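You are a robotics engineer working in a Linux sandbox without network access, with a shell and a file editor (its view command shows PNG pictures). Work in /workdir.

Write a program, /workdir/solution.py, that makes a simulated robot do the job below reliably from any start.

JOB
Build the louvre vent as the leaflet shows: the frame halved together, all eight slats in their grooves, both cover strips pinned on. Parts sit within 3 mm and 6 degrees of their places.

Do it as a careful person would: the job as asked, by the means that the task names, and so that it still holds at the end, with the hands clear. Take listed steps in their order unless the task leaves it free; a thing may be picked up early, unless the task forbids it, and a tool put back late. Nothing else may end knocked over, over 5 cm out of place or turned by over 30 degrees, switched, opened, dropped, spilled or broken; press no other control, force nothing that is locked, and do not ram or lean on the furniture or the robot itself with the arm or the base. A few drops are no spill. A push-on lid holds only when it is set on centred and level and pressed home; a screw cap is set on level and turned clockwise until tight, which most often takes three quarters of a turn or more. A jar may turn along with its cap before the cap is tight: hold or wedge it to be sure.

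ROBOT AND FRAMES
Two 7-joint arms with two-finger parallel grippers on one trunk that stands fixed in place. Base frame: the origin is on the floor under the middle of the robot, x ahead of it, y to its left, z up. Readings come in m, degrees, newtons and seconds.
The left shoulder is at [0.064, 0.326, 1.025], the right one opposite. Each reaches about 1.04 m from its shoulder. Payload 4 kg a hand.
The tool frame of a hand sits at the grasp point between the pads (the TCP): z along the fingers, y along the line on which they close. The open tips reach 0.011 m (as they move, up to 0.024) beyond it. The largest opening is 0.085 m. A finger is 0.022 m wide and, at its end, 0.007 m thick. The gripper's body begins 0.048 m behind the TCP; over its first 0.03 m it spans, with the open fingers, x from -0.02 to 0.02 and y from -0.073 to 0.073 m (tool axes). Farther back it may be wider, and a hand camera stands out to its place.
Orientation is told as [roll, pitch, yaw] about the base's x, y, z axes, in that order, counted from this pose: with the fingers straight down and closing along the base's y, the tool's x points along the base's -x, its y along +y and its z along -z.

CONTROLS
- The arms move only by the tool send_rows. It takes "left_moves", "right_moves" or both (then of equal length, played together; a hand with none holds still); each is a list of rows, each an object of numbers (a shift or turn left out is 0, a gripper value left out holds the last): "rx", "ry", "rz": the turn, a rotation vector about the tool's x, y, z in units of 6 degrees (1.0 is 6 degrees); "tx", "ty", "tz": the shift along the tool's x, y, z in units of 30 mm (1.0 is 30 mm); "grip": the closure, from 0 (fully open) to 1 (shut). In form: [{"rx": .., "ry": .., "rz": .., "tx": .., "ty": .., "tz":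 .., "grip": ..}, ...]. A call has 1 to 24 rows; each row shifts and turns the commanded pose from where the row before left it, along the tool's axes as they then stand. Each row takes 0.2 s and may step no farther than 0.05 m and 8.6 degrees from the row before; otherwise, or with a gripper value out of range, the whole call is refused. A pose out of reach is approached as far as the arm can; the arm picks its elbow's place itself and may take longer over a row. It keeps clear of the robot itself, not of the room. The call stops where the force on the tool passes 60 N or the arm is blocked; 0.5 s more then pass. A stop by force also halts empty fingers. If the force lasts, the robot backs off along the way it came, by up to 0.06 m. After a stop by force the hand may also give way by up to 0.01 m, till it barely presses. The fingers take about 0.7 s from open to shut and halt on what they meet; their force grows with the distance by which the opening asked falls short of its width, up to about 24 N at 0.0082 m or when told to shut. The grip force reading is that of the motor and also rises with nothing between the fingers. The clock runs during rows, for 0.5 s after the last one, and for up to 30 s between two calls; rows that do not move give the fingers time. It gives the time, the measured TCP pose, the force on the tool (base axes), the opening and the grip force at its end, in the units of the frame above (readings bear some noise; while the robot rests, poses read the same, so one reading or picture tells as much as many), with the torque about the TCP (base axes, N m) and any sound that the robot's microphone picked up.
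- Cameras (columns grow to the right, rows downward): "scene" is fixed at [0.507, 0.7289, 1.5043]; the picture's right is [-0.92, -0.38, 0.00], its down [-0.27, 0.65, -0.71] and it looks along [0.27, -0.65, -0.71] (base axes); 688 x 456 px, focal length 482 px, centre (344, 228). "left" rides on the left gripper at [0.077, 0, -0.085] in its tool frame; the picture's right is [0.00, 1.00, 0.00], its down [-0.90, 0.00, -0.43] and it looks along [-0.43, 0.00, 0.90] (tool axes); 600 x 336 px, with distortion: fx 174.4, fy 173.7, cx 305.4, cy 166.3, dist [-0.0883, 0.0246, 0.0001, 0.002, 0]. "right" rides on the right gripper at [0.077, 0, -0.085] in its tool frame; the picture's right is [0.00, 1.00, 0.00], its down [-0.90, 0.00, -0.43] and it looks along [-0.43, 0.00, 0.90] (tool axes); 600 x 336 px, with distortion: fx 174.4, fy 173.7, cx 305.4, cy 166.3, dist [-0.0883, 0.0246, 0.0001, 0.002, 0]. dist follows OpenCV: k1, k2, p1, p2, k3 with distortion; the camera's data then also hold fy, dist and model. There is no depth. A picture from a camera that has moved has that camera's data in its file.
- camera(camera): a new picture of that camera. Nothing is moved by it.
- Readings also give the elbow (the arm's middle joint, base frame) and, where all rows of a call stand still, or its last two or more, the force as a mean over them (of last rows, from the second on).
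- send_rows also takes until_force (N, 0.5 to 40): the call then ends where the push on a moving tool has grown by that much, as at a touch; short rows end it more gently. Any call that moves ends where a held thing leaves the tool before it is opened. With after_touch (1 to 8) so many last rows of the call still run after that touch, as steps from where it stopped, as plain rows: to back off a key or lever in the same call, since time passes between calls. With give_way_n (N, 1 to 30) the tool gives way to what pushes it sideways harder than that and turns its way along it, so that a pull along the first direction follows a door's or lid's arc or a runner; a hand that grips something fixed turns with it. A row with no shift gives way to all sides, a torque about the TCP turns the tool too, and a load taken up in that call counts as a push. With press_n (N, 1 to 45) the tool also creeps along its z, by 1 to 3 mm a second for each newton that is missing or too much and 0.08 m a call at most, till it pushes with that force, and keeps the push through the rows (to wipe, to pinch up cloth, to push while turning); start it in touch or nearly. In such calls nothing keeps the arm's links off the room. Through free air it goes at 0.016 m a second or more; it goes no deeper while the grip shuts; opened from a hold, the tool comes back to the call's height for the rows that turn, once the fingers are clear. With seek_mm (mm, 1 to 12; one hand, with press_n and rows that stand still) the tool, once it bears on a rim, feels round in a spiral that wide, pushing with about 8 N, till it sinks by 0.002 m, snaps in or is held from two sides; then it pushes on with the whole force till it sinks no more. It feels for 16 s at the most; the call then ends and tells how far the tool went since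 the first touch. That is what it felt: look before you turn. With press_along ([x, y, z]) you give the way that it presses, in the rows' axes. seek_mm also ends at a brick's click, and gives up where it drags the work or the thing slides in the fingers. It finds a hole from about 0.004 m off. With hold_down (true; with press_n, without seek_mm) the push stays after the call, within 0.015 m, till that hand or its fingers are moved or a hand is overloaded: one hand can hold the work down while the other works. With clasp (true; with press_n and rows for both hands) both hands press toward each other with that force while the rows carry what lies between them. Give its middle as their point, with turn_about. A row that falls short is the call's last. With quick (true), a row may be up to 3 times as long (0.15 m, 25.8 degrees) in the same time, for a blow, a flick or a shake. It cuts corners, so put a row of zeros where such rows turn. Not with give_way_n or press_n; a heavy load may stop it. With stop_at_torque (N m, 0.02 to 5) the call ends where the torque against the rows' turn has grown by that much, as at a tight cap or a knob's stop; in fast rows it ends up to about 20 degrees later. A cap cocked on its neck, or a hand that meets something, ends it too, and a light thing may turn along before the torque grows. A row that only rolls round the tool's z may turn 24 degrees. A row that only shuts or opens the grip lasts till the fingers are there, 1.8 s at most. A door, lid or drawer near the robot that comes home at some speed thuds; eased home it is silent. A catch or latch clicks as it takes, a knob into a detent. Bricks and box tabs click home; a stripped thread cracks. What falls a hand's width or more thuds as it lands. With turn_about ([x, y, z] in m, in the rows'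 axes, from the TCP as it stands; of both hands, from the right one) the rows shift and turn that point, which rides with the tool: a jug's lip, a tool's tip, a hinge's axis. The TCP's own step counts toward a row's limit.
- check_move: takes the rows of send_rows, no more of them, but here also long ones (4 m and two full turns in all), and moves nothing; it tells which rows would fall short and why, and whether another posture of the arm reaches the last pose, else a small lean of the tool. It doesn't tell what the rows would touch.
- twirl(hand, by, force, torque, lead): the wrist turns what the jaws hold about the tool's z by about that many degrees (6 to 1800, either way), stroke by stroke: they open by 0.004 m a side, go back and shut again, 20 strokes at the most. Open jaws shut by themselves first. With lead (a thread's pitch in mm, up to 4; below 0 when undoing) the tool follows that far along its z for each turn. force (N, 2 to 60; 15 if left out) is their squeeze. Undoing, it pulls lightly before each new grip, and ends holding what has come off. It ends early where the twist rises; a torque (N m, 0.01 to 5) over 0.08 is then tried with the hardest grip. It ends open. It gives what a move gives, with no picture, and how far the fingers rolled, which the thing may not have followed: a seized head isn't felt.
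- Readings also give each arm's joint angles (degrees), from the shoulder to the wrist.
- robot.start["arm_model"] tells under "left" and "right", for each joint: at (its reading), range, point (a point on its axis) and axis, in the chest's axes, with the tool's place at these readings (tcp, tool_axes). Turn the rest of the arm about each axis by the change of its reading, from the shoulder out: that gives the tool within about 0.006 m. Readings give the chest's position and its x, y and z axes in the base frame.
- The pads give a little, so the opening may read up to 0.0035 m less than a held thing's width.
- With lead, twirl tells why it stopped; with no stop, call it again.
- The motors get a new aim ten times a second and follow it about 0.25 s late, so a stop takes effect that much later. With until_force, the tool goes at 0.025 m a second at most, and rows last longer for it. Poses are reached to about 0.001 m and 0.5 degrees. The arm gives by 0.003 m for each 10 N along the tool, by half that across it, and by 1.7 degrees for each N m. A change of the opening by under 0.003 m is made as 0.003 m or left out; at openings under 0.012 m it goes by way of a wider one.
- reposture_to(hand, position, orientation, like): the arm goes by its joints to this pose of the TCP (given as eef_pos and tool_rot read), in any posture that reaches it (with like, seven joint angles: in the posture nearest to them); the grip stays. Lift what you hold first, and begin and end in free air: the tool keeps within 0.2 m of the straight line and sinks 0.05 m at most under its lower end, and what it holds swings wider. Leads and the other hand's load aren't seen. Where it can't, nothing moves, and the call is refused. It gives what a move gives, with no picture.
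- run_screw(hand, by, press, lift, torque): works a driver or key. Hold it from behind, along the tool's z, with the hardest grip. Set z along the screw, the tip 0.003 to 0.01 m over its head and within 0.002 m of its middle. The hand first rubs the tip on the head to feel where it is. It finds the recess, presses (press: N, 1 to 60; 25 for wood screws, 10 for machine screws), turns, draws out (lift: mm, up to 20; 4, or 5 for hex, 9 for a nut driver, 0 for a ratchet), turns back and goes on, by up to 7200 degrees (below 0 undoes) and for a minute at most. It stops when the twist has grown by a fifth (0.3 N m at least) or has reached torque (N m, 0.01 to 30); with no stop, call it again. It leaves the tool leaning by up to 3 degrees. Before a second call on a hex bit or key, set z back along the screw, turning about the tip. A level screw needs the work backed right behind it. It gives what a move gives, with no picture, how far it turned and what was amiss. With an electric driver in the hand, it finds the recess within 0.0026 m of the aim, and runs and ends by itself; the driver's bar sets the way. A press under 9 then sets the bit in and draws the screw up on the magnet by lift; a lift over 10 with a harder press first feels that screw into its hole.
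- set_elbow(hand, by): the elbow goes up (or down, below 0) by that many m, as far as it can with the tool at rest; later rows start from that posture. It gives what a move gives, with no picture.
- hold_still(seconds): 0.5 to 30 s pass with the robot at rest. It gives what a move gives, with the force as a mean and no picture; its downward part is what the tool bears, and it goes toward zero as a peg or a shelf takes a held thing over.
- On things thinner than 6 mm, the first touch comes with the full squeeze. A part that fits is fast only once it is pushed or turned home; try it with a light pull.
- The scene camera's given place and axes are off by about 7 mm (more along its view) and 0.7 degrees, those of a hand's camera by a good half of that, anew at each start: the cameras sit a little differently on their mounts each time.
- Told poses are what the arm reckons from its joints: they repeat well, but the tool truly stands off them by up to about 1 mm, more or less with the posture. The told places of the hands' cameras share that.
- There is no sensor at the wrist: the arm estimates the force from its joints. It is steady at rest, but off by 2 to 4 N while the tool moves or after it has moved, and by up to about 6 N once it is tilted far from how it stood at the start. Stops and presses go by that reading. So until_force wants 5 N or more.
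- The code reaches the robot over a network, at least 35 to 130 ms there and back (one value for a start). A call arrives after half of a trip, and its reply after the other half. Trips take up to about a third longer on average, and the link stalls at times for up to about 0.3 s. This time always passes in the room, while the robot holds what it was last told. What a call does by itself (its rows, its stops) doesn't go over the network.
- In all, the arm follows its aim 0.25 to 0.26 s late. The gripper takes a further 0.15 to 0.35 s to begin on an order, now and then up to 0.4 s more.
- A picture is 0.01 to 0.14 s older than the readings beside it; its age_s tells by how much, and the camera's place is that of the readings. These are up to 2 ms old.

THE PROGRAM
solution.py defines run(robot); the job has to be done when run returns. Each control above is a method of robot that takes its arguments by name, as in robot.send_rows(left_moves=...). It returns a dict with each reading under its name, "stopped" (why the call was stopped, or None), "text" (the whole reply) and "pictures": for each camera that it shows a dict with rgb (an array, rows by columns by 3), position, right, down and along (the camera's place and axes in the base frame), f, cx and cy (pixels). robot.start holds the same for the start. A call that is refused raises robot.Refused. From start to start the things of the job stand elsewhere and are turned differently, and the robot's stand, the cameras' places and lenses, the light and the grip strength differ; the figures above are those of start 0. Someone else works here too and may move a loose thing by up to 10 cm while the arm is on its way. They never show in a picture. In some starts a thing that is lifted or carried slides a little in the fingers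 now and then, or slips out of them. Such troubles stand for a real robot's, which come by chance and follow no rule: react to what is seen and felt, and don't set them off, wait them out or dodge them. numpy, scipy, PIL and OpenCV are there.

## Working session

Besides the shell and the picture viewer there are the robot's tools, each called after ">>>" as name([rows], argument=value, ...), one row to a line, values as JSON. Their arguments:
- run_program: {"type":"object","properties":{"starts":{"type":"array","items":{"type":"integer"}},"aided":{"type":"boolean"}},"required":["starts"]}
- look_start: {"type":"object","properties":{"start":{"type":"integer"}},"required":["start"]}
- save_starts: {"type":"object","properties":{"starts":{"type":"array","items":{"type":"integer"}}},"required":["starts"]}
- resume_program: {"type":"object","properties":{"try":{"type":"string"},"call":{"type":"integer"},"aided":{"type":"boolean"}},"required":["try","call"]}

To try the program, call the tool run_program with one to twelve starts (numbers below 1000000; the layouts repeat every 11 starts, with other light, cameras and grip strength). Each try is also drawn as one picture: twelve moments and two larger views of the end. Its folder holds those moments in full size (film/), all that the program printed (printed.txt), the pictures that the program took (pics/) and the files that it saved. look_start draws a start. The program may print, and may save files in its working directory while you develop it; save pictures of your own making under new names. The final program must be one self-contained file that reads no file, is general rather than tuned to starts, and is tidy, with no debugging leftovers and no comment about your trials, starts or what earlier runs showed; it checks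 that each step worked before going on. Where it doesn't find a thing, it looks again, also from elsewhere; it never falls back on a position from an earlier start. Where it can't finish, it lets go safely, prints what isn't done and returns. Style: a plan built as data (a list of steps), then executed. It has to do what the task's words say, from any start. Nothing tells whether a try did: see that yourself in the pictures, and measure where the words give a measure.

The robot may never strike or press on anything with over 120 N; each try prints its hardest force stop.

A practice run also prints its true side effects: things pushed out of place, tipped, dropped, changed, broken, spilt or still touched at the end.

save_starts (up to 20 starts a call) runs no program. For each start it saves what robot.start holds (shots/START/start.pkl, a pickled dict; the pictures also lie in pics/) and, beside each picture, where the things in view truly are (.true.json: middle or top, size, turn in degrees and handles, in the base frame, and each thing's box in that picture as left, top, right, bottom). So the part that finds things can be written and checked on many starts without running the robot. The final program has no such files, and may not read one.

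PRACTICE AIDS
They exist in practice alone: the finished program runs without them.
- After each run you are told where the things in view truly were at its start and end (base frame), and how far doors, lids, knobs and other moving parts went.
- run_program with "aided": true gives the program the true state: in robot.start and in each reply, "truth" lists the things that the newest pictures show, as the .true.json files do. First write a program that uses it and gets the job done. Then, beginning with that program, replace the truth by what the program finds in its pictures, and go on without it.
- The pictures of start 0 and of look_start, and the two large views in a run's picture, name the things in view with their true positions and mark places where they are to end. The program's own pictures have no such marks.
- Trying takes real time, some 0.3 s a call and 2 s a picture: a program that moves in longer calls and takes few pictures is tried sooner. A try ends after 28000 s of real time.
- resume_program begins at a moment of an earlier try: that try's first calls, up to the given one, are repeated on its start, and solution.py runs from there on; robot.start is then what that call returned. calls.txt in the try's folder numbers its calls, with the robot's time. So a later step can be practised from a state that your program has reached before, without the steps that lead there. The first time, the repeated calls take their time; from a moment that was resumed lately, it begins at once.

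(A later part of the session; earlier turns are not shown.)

View /workdir/v/a.png

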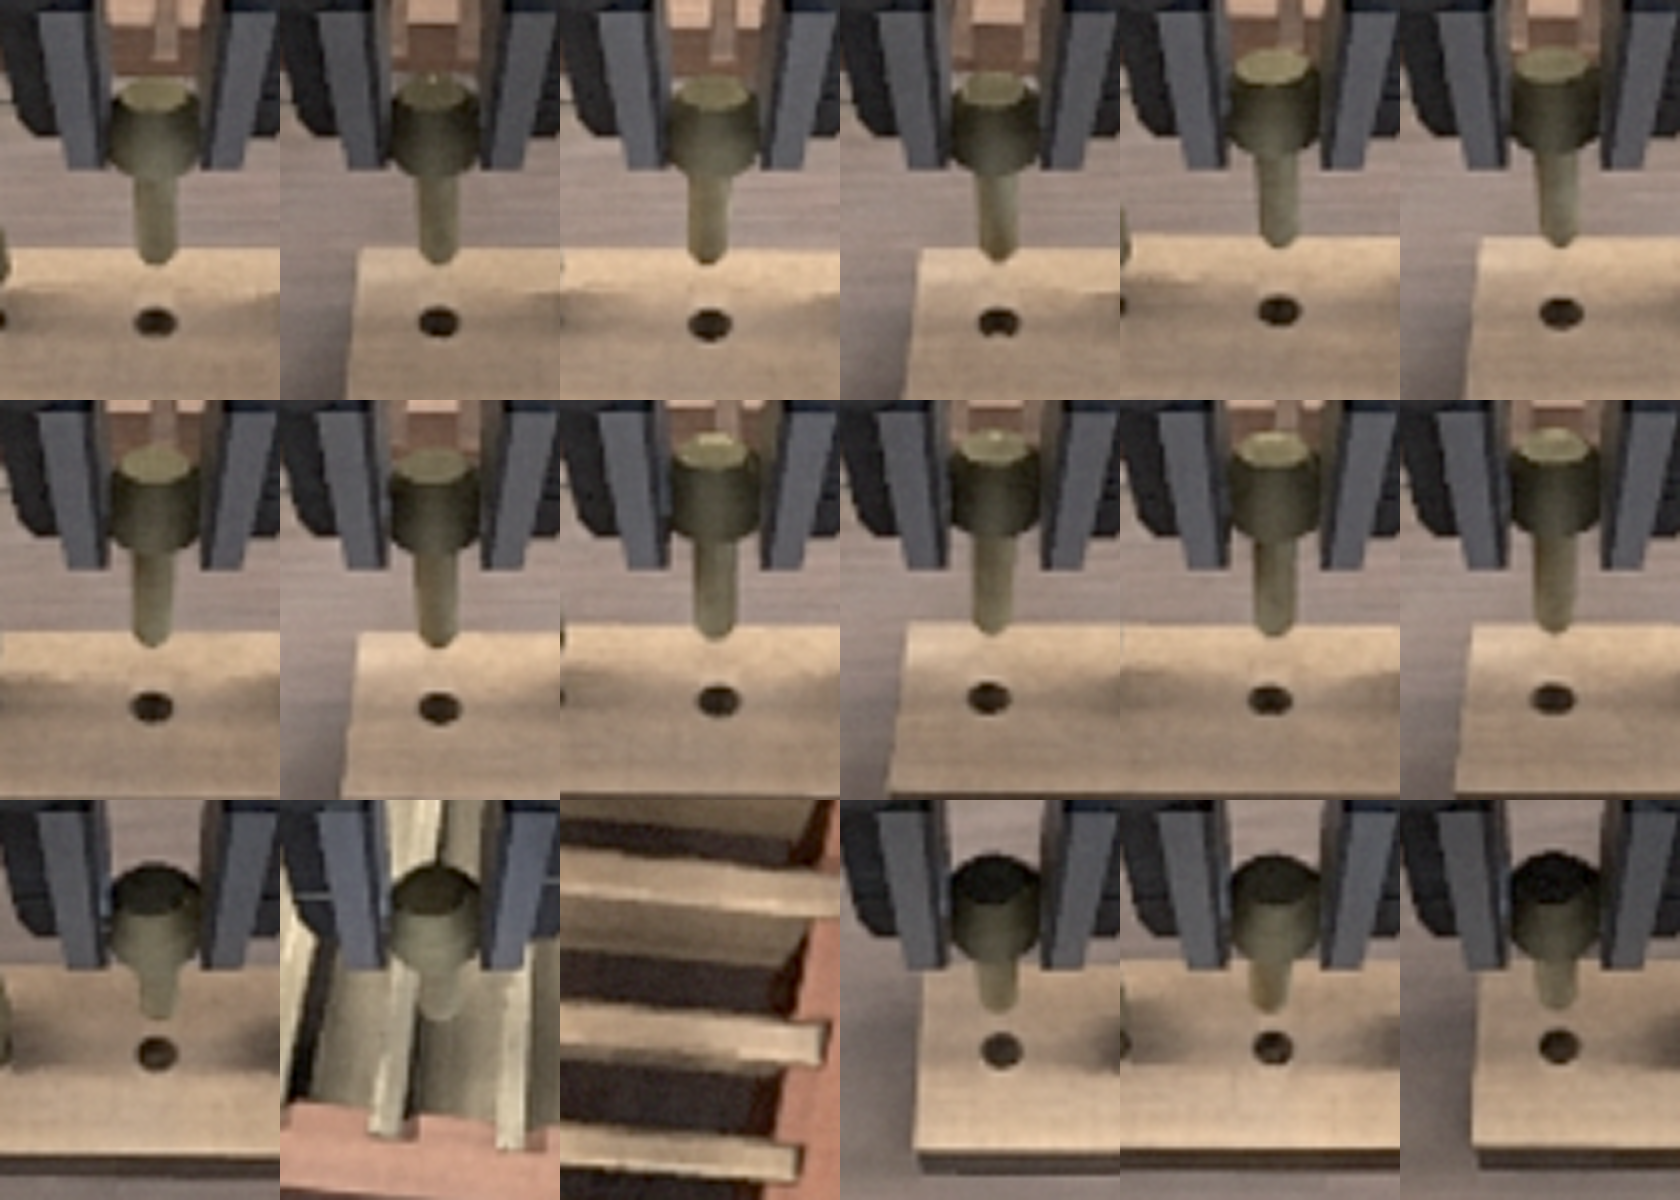

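View /workdir/v/b.png

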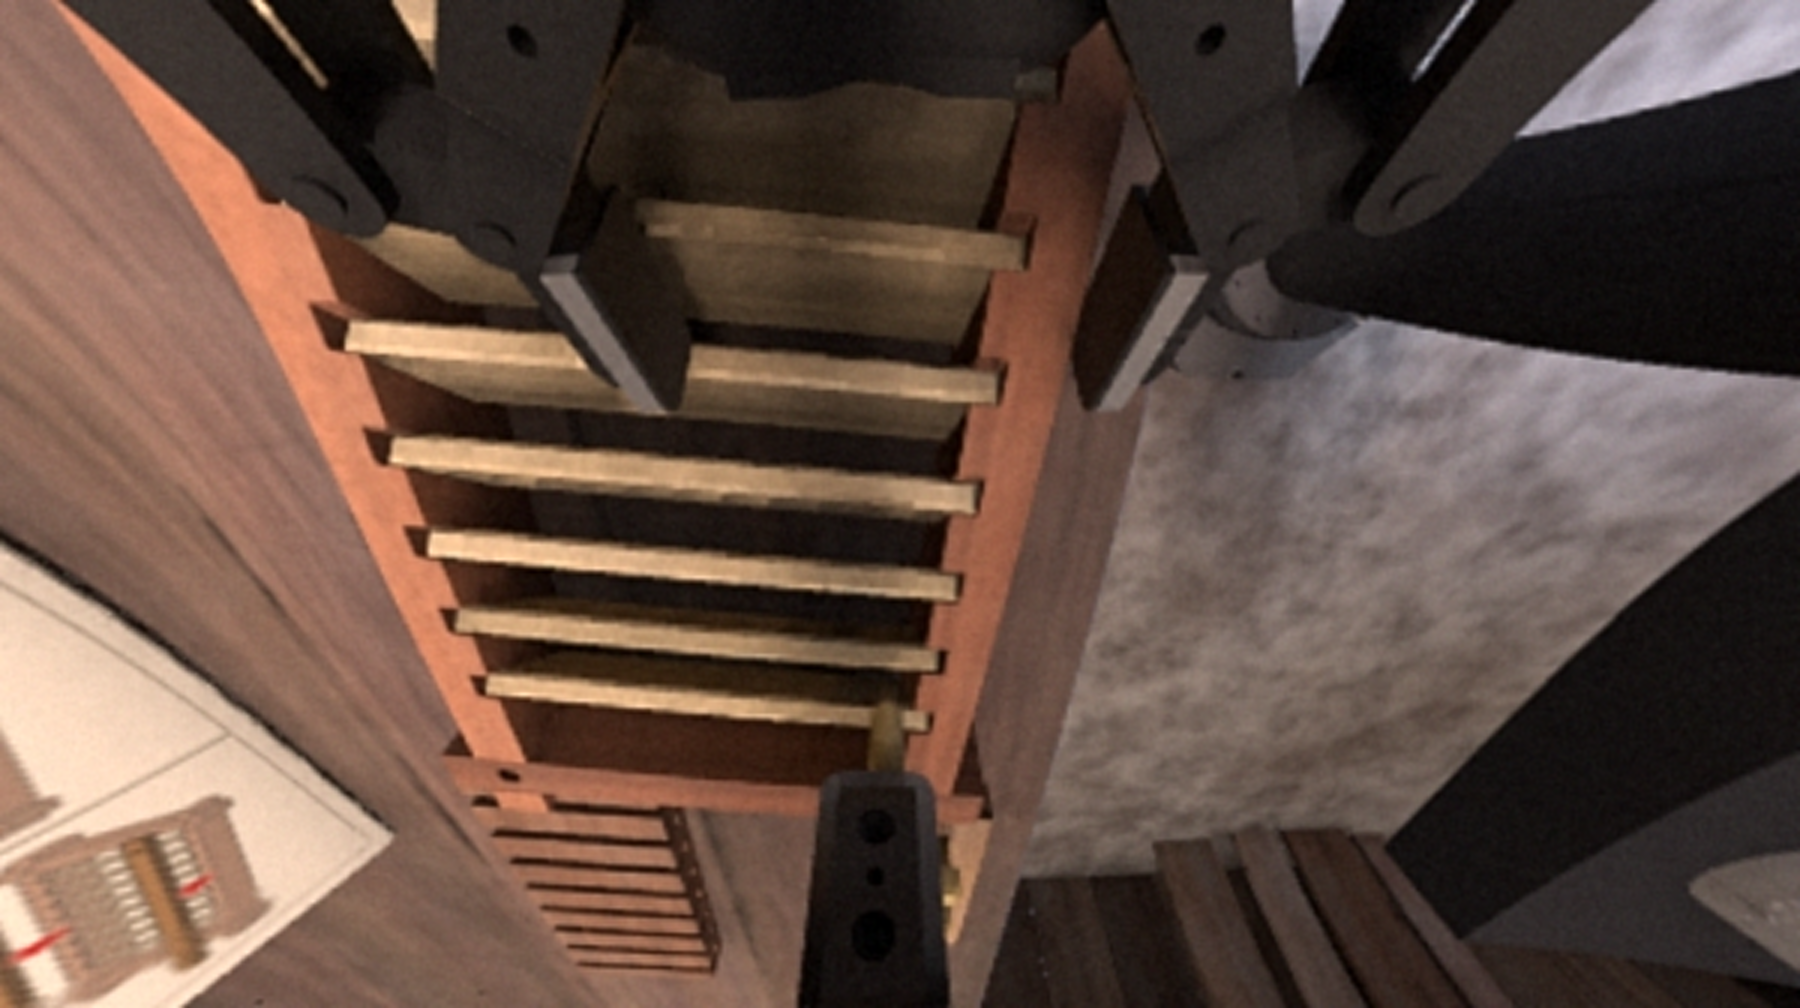

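```bash
cd /workdir; ls; ls dev src runs; wc -l src/*; cat build.sh; cat src/a_geom.py src/b_parts.py
```

```text
build.sh
dev
fits.py
mont.py
pics
runs
shots
solution.py
src
src_v1
start0
v
dev:
__pycache__
calls.py
data.py
exp1.py
exp2.py
exp3.py
exp4.py
exp5.py
exp6.py
exp7.py
exp8.py
exp9.py
exp_survey.py
finder.py
finder2.py
held.py
hooks.py
kin.py
lay.py
lib.py
logbot.py
m1.py
m2.pkl
m2.py
meas.py
rack.py
replay.py
simple.py
surv.pkl
t1.py
t10.py
t11.py
t12.py
t13.py
t2.py
t3.py
t4.py
t5.py
t6.py
t7.py
t8.py
t9.py
track.py

runs:
002_start0
003_start0
004_start0
005_start0
006_start10
006_start3
007_start0
007_start1
007_start13
007_start18
007_start19
007_start4
007_start5
007_start6
007_start9
008_start0
009_start0
010_start0
011_start0
012_start0
013_start0
014_start0
015_start0
015_start1
015_start3
015_start4
015_start5
015_start6
016_start0
017_start3
017_start4
017_start5
017_start6
018_start4
019_start4
rep

src:
a_geom.py
b_parts.py
d_vision.py
e_hand.py
f_job.py
   63 src/a_geom.py
   97 src/b_parts.py
  246 src/d_vision.py
   99 src/e_hand.py
  307 src/f_job.py
  812 total
#!/bin/bash
# build.sh [experiment file]
cd /workdir
if [ -n "$1" ]; then cat src/[a-z]_*.py dev/hooks.py $1 > solution.py; else cat src/[a-z]_*.py > solution.py; fi
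python -c "import solution"
"""Builds the louvre vent: halved frame, eight slats, two cover strips, four pins.

Lengths are in mm and angles in degrees. Poses are 4x4 matrices. In the vent's own axes X runs from
the near side to the far side, Y along the sides to the left and Z up.
"""
import itertools

import cv2
import numpy as np
from scipy.spatial.transform import Rotation


# ---------------------------------------------------------------- poses

def shift(x=0.0, y=0.0, z=0.0):
    pose = np.eye(4)
    pose[:3, 3] = x, y, z
    return pose


def turn(axis, degrees):
    pose = np.eye(4)
    pose[:3, :3] = Rotation.from_euler(axis, degrees, degrees=True).as_matrix()
    return pose


def twist(vector):
    """The pose of a shift (mm) and a rotation vector (degrees)."""
    pose = shift(*vector[:3])
    pose[:3, :3] = Rotation.from_rotvec(vector[3:], degrees=True).as_matrix()
    return pose


def untwist(pose):
    return np.r_[pose[:3, 3], Rotation.from_matrix(pose[:3, :3]).as_rotvec(degrees=True)]


def blend(start, end, share):
    pose = start @ twist(share * untwist(inv(start) @ end) * [0, 0, 0, 1, 1, 1])
    pose[:3, 3] += share * (end - start)[:3, 3]
    return pose


def carry(pose, points):
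    return np.asarray(points, float) @ pose[:3, :3].T + pose[:3, 3]


def heading(pose):
    return np.degrees(np.arctan2(pose[1, 0], pose[0, 0]))


inv = np.linalg.inv
norm = np.linalg.norm
DOWN = np.diag([-1.0, 1.0, -1.0, 1.0])


def stance(yaw=0.0, lean=0.0, roll=0.0):
    """A tool orientation; a lean about the closing axis lowers the camera's side of the hand."""
    return turn('z', yaw) @ turn('x', roll) @ turn('y', -lean) @ DOWN


class Trouble(Exception):
    """A step did not work as planned."""


# ---------------------------------------------------------------- parts

HEIGHT = 44.0                   # of the frame
JOINT_X, JOINT_Y = 80.0, 140.0  # the four halving joints and pin holes
NOTCH = 20.6
SLANT = 35.0
SLAT_PITCH = 29.0
SLAT_ROW = SLAT_PITCH * (np.arange(8) - 3.5)
PIN_ROW = 38.0 * (np.arange(4) - 1.5)
MOUTH = -13.87                  # Y from a seated slat's middle to the middle of its groove's mouth
RED, YELLOW = np.array([1.0, -0.6, 0.0]), np.array([0.0, 1.0, -0.3])  # channel mixes that show each wood


def line(start, end, inward=(0, 0, 0), spacing=4.0):
    """Samples of an edge as rows of point, tangent and, on a top face, the way into that face."""
    start, way = np.array(start, float), np.subtract(end, start)
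    count = max(2, round(norm(way) / spacing))
    margin = min(2.5 / norm(way), 0.38)
    return [[start + share * way, way / norm(way), inward] for share in np.linspace(margin, 1 - margin, count)]


def outline(corners, z):
    """The rim of a top face whose corners are given anticlockwise."""
    samples = []
    for (x0, y0), (x1, y1) in zip(corners, corners[1:] + corners[:1]):
        length = np.hypot(x1 - x0, y1 - y0)
        samples += line((x0, y0, z), (x1, y1, z), ((y0 - y1) / length, (x1 - x0) / length, 0), min(6, length / 8 + 1.5))
    return samples


def rectangle(x, y0, y1):
    return [(-x, y0), (x, y0), (x, y1), (-x, y1)]


def butts(x, y, height):
    """The upright and the bottom edges of a bar's two end faces."""
    return [sample for end in (-x, x) for sample in line((end, -y, 0), (end, y, 0), spacing=y / 4)
            + line((end, -y, 0), (end, -y, height)) + line((end, y, 0), (end, y, height))]


def hole(x, y, z, radius):
    angles = np.arange(12) * np.pi / 6
    return [[(x + radius * c, y + radius * s, z), (-s, c, 0), (c, s, 0)] for c, s in zip(np.cos(angles), np.sin(angles))]


class Shape:
    """What a part looks like; its origin is in the middle of its underside."""

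    def __init__(self, size, colour, edges, boxes=None, in_hand=()):
        self.size, self.colour, self.edges = np.array(size, float), colour, np.reshape(edges, (-1, 3, 3))
        self.held_edges = np.reshape([*edges, *in_hand], (-1, 3, 3))
        half = self.size / 2
        self.boxes = np.array(boxes or [[half * (-1, -1, 0), half * (1, 1, 2)]], float)


def side_shape(inner):
    """A side whose grooves open towards inner * X."""
    a, b = JOINT_Y - NOTCH / 2, JOINT_Y + NOTCH / 2
    mouth = 4.3 / np.cos(np.radians(SLANT))
    grooves = [corner for y in SLAT_ROW + MOUTH
               for corner in ((10, y - mouth), (3, y - mouth), (3, y + mouth), (10, y + mouth))]
    top = [(inner * x, y) for x, y in [(-10, -a), (10, -a)] + grooves + [(10, a), (-10, a)]][::inner]
    edges = outline(top, HEIGHT) + outline(rectangle(10, b, 164), HEIGHT) + outline(rectangle(10, -164, -b), HEIGHT)
    boxes = [[(-10, y0, 0), (10, y1, z)] for y0, y1, z in ((-164, 164, 22), (-a, a, 44), (b, 164, 44), (-164, -b, 44))]
    return Shape((20, 328, HEIGHT), RED, edges, boxes)


def end_shape():
    a, b = JOINT_X - NOTCH / 2, JOINT_X + NOTCH / 2
    edges = outline(rectangle(104, -10, 10), HEIGHT) + hole(JOINT_X, 0, HEIGHT, 4.2) + hole(-JOINT_X, 0, HEIGHT, 4.2)
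    boxes = [[(x0, -10, z), (x1, 10, 44)] for x0, x1, z in ((-104, 104, 22), (-a, a, 0), (b, 104, 0), (-104, -b, 0))]
    return Shape((208, 20, HEIGHT), RED, edges, boxes, butts(104, 10, HEIGHT))


FAR_SIDE, NEAR_SIDE, END = side_shape(-1), side_shape(1), end_shape()
STRIP = Shape((26, 328, 12), YELLOW,
              outline(rectangle(13, -164, 164), 12) + hole(0, JOINT_Y, 12, 4.3) + hole(0, -JOINT_Y, 12, 4.3))
SLAT = Shape((152, 8, 42), YELLOW, outline(rectangle(76, -4, 4), 42), in_hand=butts(76, 4, 42))
BLOCK = Shape((48, 152, 20), YELLOW, outline(rectangle(24, -76, 76), 20))
PIN = Shape((16, 16, 38), YELLOW, [], [[(-7, -7, 24), (7, 7, 38)], [(-4, -4, 0), (4, 4, 24)]])
FRAME = Shape((208, 328, HEIGHT), RED, [])


class Part:
    def __init__(self, name, shape, pose=None):
        self.name, self.shape, self.pose = name, shape, pose
        self.base = None  # the part that it moves with


def clearance(shape, pose, other):
    """The gap on the table between a shape at a pose and another part; below zero where they overlap."""
    grid = [np.linspace(-size / 2, size / 2, int(size / 10) + 2) for size in shape.size[:2]]
    points = carry(inv(other.pose) @ pose, list(itertools.product(*grid, [0])))
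    outside = abs(points[:, :2]) - other.shape.size[:2] / 2
    return (norm(np.maximum(outside, 0), axis=1) + np.minimum(outside.max(1), 0)).min()
```

```bash
cd /workdir; cat src/d_vision.py
```

```text
# ---------------------------------------------------------------- seeing

def finger_reach(width):
    """How far the finger tips stand beyond the tool's origin at an opening."""
    return 57.15 * np.sqrt(1 - (width / 114.3 - 0.103) ** 2) - 32.85


def gripper_outline(width):
    """The gripper as convex pieces, each a list of corners in the tool's axes."""
    pad, tip = width / 2, finger_reach(width)
    pieces = [(11, [(pad, tip), (pad + 7, tip), (pad + 7, tip - 38), (pad, tip - 38)]),
              (7, [(pad, tip - 7), (pad + 14, tip - 7), (pad + 14, tip - 50), (pad, tip - 50)]),
              (19, [(pad + 1, tip - 41), (pad + 14, tip - 41), (20, -80), (6, -80)]),
              (14, [(pad + 8, tip - 43), (pad + 30, tip - 43), (72, -88), (20, -88)]),
              (19, [(0, -54), (22, -60), (45, -85), (0, -90)])]
    return [[(x, side * y, z) for x in (-half, half) for y, z in corners] for half, corners in pieces for side in (-1, 1)]


class View:
    """A picture from a hand's camera."""

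    def __init__(self, hand, picture):
        self.hand, self.tool, self.lens = hand, hand.pose, picture
        self.image = cv2.GaussianBlur(picture['rgb'].astype(np.float32), (0, 0), 0.6)
        self.told = shift(*hand.pose[:3, 3])
        self.told[:3, :3] = camera_axes(picture)
        self.warp = np.eye(4)  # from the table's coordinates to those that the arm reckons in here
        self.free = np.full(self.image.shape[:2], 255, np.uint8)
        for piece in gripper_outline(hand.width):
            points = [np.add(a, b) / 2 for a, b in itertools.combinations_with_replacement(piece, 2)]
            pixels = self.project(carry(inv(self.camera) @ self.tool, points))
            cv2.fillConvexPoly(self.free, cv2.convexHull(pixels.astype(np.int32)), 0)
        self.free = cv2.erode(self.free, np.ones((2 * hand.margin + 1,) * 2, np.uint8))
        self.free = cv2.erode(self.free, np.ones((7, 7), np.uint8), borderValue=0)

    @property
    def camera(self):
        return self.told @ self.hand.eye

    def project(self, points):
        k1, k2, p1, p2, k3 = self.lens['dist']
        depth = np.maximum(points[..., 2], 0.35 * norm(points, axis=-1))
        x, y = points[..., 0] / depth, points[..., 1] / depth
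        r = x * x + y * y
        scale = 1 + r * (k1 + r * (k2 + r * k3))
        return np.stack([self.lens['f'] * (x * scale + 2 * p1 * x * y + p2 * (r + 2 * x * x)) + self.lens['cx'],
                         self.lens['fy'] * (y * scale + p1 * (r + 2 * y * y) + 2 * p2 * x * y) + self.lens['cy']], -1)

    def shows(self, pixels):
        return sample(self.free, pixels) == 255


def camera_axes(picture):
    return Rotation.from_matrix(np.array([picture['right'], picture['down'], picture['along']]).T).as_matrix()


def sample(image, pixels):
    grid = np.atleast_2d(pixels[..., 0]).astype(np.float32), np.atleast_2d(pixels[..., 1]).astype(np.float32)
    return cv2.remap(image, *grid, cv2.INTER_LINEAR).reshape(pixels.shape[:-1] + image.shape[2:])


def placed(view, part):
    """The part's pose as the view's arm reckons it."""
    return part.pose if part is view.hand.load else view.warp @ part.pose


def hidden(view, points, parts):
    """Which of the points lie behind one of the parts."""
    covered = np.zeros(len(points), bool)
    for part in parts:
        into = inv(placed(view, part))
        start = carry(into, points)
        way = carry(into, view.camera[:3, 3]) - start + 1e-9
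        for low, high in part.shape.boxes:
            a, b = (low + 0.5 - start) / way, (high - 0.5 - start) / way
            covered |= np.maximum(np.minimum(a, b).max(1), 0) < np.minimum(np.maximum(a, b).min(1), 1)
    return covered


class Match:
    """The edges of a part that a view should show, and where the picture has them."""

    def __init__(self, view, part, parts, reach):
        self.view, self.part = view, part
        edges = part.shape.held_edges if part is view.hand.load else part.shape.edges
        pose = placed(view, part)
        to_camera = inv(view.camera) @ pose
        points = carry(to_camera, edges[:, 0])
        keep = view.shows(view.project(points)) & (norm(points, axis=1) < 420)
        keep[keep] = ~hidden(view, carry(pose, edges[keep, 0]), parts)
        self.edges, points = edges[keep], points[keep]
        if not keep.any():
            return
        pixels = view.project(points)
        along, inward = (view.project(points + 0.1 * self.edges[:, k] @ to_camera[:3, :3].T) - pixels for k in (1, 2))
        along /= norm(along, axis=1, keepdims=True)
        normal = along[:, ::-1] * (1, -1)
        self.normal = normal * np.where((normal * inward).sum(1) < 0, -1, 1)[:, None]
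        self.signed = self.edges[:, 2].any(1)
        steps = np.arange(-reach - 1.5, reach + 1.51, 0.5)
        spots = pixels[:, None] + steps[:, None] * self.normal[:, None]
        profile = np.mean([sample(view.image, spots + k * along[:, None]) for k in (-0.8, 0, 0.8)], 0)
        slope = profile[:, 4:] - profile[:, :-4]
        slope = np.where(self.signed[:, None], slope @ part.shape.colour, 0.6 * norm(slope, axis=2))
        steps, rows = steps[2:-2], np.arange(len(pixels))
        peaks = (slope[:, 1:-1] >= slope[:, :-2]) & (slope[:, 1:-1] > slope[:, 2:])
        best = (peaks * slope[:, 1:-1] / (1 + (steps[1:-1] / reach) ** 2)).argmax(1)
        before, top, after = (slope[rows, best + k] for k in range(3))
        offset = steps[best + 1] + 0.25 * (before - after) / np.minimum(before - 2 * top + after, -1e-6)
        self.weight = peaks[rows, best] * np.clip(top / 10 - 0.5, 0, 1) * view.shows(spots[rows, best + 3])
        self.seen = pixels + np.clip(offset, -reach, reach)[:, None] * self.normal

    def misfit(self):
        """Pixel errors, the points in the camera's axes and how the errors grow as the points move."""
        points = carry(inv(self.view.camera) @ placed(self.view, self.part), self.edges[:, 0])
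        error = lambda moved: ((self.view.project(moved) - self.seen) * self.normal).sum(1)
        errors = error(points)
        return errors, points, np.stack([error(points + 0.01 * step) - errors for step in np.eye(3)], 1) / 0.01


# How freely a pose may change in a fit: along X, Y and Z and about them.
UNKNOWN = (30, 30, 0.01, 0.01, 0.01, 10)
STANDING = (3, 3, 0.01, 0.01, 0.01, 1.5)
STILL = (0.1, 0.1, 0.01, 0.01, 0.01, 0.03)
RACKING = (0.01, 1.5, 0.01, 0.01, 0.01, 0.01)
WARP = (0.4, 0.4, 0.4, 0.1, 0.1, 0.1)
EYE = (5, 5, 5, 0.7, 0.7, 0.7)


def move_with_riders(base, pose, parts):
    for part in parts:
        if part.base is base:
            part.pose = pose @ inv(base.pose) @ part.pose
    base.pose = pose


def fit(views, loose, parts, reaches=(6, 4, 2.5, 2), calibrate=False):
    """Moves parts, views and, if asked, the cameras' mounts until the parts' edges lie on those in the pictures.

    loose maps each part to be fitted to its freedom; parts are all that may hide something.
    Returns for each loose part the share of its edges found, lengthwise and crosswise, and their counts.
    """
    hands = list({view.hand: None for view in views}) if calibrate else []
    slots = {thing: slice(6 * i, 6 * i + 6) for i, thing in enumerate([*loose, *views, *hands])}
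    spread = np.r_[np.ravel([*loose.values()] + [WARP] * len(views) + [EYE] * len(hands)), 0.3]
    total = np.zeros(len(spread))  # the last entry is how far bright faces bloom, in pixels
    for reach in reaches:
        matches = [Match(view, part, parts, reach) for view in views for part in loose if len(part.shape.edges)]
        matches = [match for match in matches if len(match.edges)]
        blocks, errors, weights = [np.zeros((0, len(spread)))], [[]], [[]]
        for match in matches:
            view, part = match.view, match.part
            error, points, gradient = match.misfit()
            block = np.zeros((len(error), len(spread)))
            movers = [(thing, placed(view, thing), 1) for thing in (part, part.base) if thing in loose]
            movers += [(view.hand, view.camera, -1)] * calibrate
            movers += [(view, view.camera, 1)] * (part is not view.hand.load)
            for thing, frame, sign in movers:
                into = inv(frame) @ view.camera
                pull = sign * gradient @ into[:3, :3].T
                block[:, slots[thing]] = np.c_[pull, np.radians(np.cross(carry(into, points), pull))]
            block[:, -1] = -1.0 * match.signed
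            blocks.append(block)
            errors.append(error + block[:, -1] * total[-1])
            weights.append(match.weight)
        jacobian, errors, weights = np.vstack(blocks), np.concatenate(errors), np.concatenate(weights)
        step = np.zeros(len(spread))
        for scale in reach * np.geomspace(0.6, 0.2, 8):
            trust = jacobian.T * weights / (1 + ((errors + jacobian @ step) / scale) ** 2) / max(0.5, scale) ** 2
            step = -np.linalg.solve(trust @ jacobian + np.diag(spread ** -2.0), trust @ errors + total / spread ** 2)
        total += step
        for part in loose:
            move_with_riders(part, part.pose @ twist(step[slots[part]]), parts)
        for view in views:
            view.warp = view.camera @ twist(step[slots[view]]) @ inv(view.camera) @ view.warp
        for hand in hands:
            hand.eye = hand.eye @ twist(step[slots[hand]])
    tally = {part: np.zeros((2, 2)) for part in loose}
    for match in matches:
        good = (match.weight > 0.3) & (abs(match.misfit()[0]) < 1.0)
        lengthwise = abs(match.edges[:, 1, match.part.shape.size.argmax()]) > 0.75
        tally[match.part] += [[(good & group).sum(), group.sum()] for group in (lengthwise, ~lengthwise)]
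    return tally


CELL = 2.0
AREA = (470, 1050, -600, 600)  # the part of the table that is searched: x from, x to, y from, y to


def top_view(views, z):
    """The plane at height z in colours relative to the table's, and which cells of it were seen."""
    x, y = np.meshgrid(np.arange(*AREA[:2], CELL), np.arange(*AREA[2:], CELL), indexing='ij')
    plane = np.stack([x, y, np.full_like(x, z)], -1)
    total, weights = np.zeros((*x.shape, 3)), np.full(x.shape, 1e-12)
    for view in views:
        points = carry(inv(view.camera), plane)
        pixels = view.project(points)
        steep = (view.camera[2, 3] - z) / norm(points, axis=-1)
        weight = view.shows(pixels) * (steep > 0.45) * steep ** 8
        colours = sample(view.image, pixels)
        table = (weight > 0) & (x > 530) & (x < 830) & (abs(y) < 520)
        if table.any():
            total += weight[..., None] * colours / np.median(colours[table], 0)
            weights += weight
    return (total / weights[..., None]).astype(np.float32), (weights > 1e-9).astype(np.float32)


def find_bars(views, shape, z, row=(0,), headings=range(-45, 46, 3)):
    """Poses at which the shape's top, or a row of them side by side, shows at height z, the likeliest first."""
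    colours, seen = top_view(views, z)
    soft = cv2.blur(colours, (3, 3))
    tinted = (soft[..., 0] > 1.09 * soft[..., 1]) == (shape.colour is RED)
    layers = (colours @ shape.colour / shape.colour.sum()).astype(np.float32), seen, tinted.astype(np.float32)
    long = shape.size[:2].argmax()
    length, half = shape.size[long], shape.size[1 - long] / 2 / CELL
    spots = np.arange(-(length // 2 // CELL) - 12, length // 2 // CELL + 13) * CELL
    solid = np.any([(low[long] < spots) & (spots < high[long]) for low, high in shape.boxes if high[2] == shape.size[2]], 0)
    side = int(np.hypot(*seen.shape))
    along = lambda image, kernel: cv2.filter2D(image, -1, (kernel / kernel.sum())[:, None], borderType=cv2.BORDER_CONSTANT)
    best, best_heading = np.zeros(seen.shape, np.float32), np.zeros(seen.shape)
    for angle in headings:
        warp = cv2.getRotationMatrix2D((seen.shape[1] / 2, seen.shape[0] / 2), -angle - 90 * long, 1)
        warp[:, 2] += (side - seen.shape[1]) / 2, (side - seen.shape[0]) / 2
        image, known, tint = (cv2.blur(cv2.warpAffine(layer, warp, (side, side)), (3, 3)) for layer in layers)
        inner, outer = max(round(half - 3), 0), round(half + 3)
        rise = np.minimum(*(np.roll(image, way * inner, 1) - np.roll(image, way * outer, 1) for way in (-1, 1)))
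        known = (cv2.blur(known, (2 * outer + 1, 1)) > 0.99).astype(np.float32)
        bar = known * tint * np.tanh(np.maximum(rise, 0) / 0.3)
        score = along(bar, solid) / np.maximum(along(known, solid), 0.85) - 0.4 * along(bar, ~solid)
        score = np.mean([np.roll(score, round(offset / CELL), 1) for offset in row], 0)
        score = cv2.warpAffine(score, warp, seen.shape[::-1], flags=cv2.WARP_INVERSE_MAP | cv2.INTER_LINEAR)
        best_heading[score > best] = angle
        best = np.maximum(best, score)
    peaks = np.argwhere((best == cv2.dilate(best, np.ones((9, 9)))) & (best > 0.3))
    return [shift(AREA[0] + CELL * i, AREA[2] + CELL * j, z - shape.size[2]) @ turn('z', best_heading[i, j])
            for i, j in sorted(peaks, key=lambda peak: -best[tuple(peak)])]


def table_edge(views, z):
    """The x at which the table begins in front of the robot; the floor and the table's trim are bluer than its top."""
    colours, seen = top_view(views, z)
    band = slice(int((-200 - AREA[2]) / CELL), int((200 - AREA[2]) / CELL))
    off = (colours[:70, band, 2] > 1.2 * colours[:70, band, 0]) | (seen[:70, band] == 0)
    return AREA[0] + CELL * (np.nonzero(np.r_[1, off.mean(1)] > 0.3)[0].max())
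```

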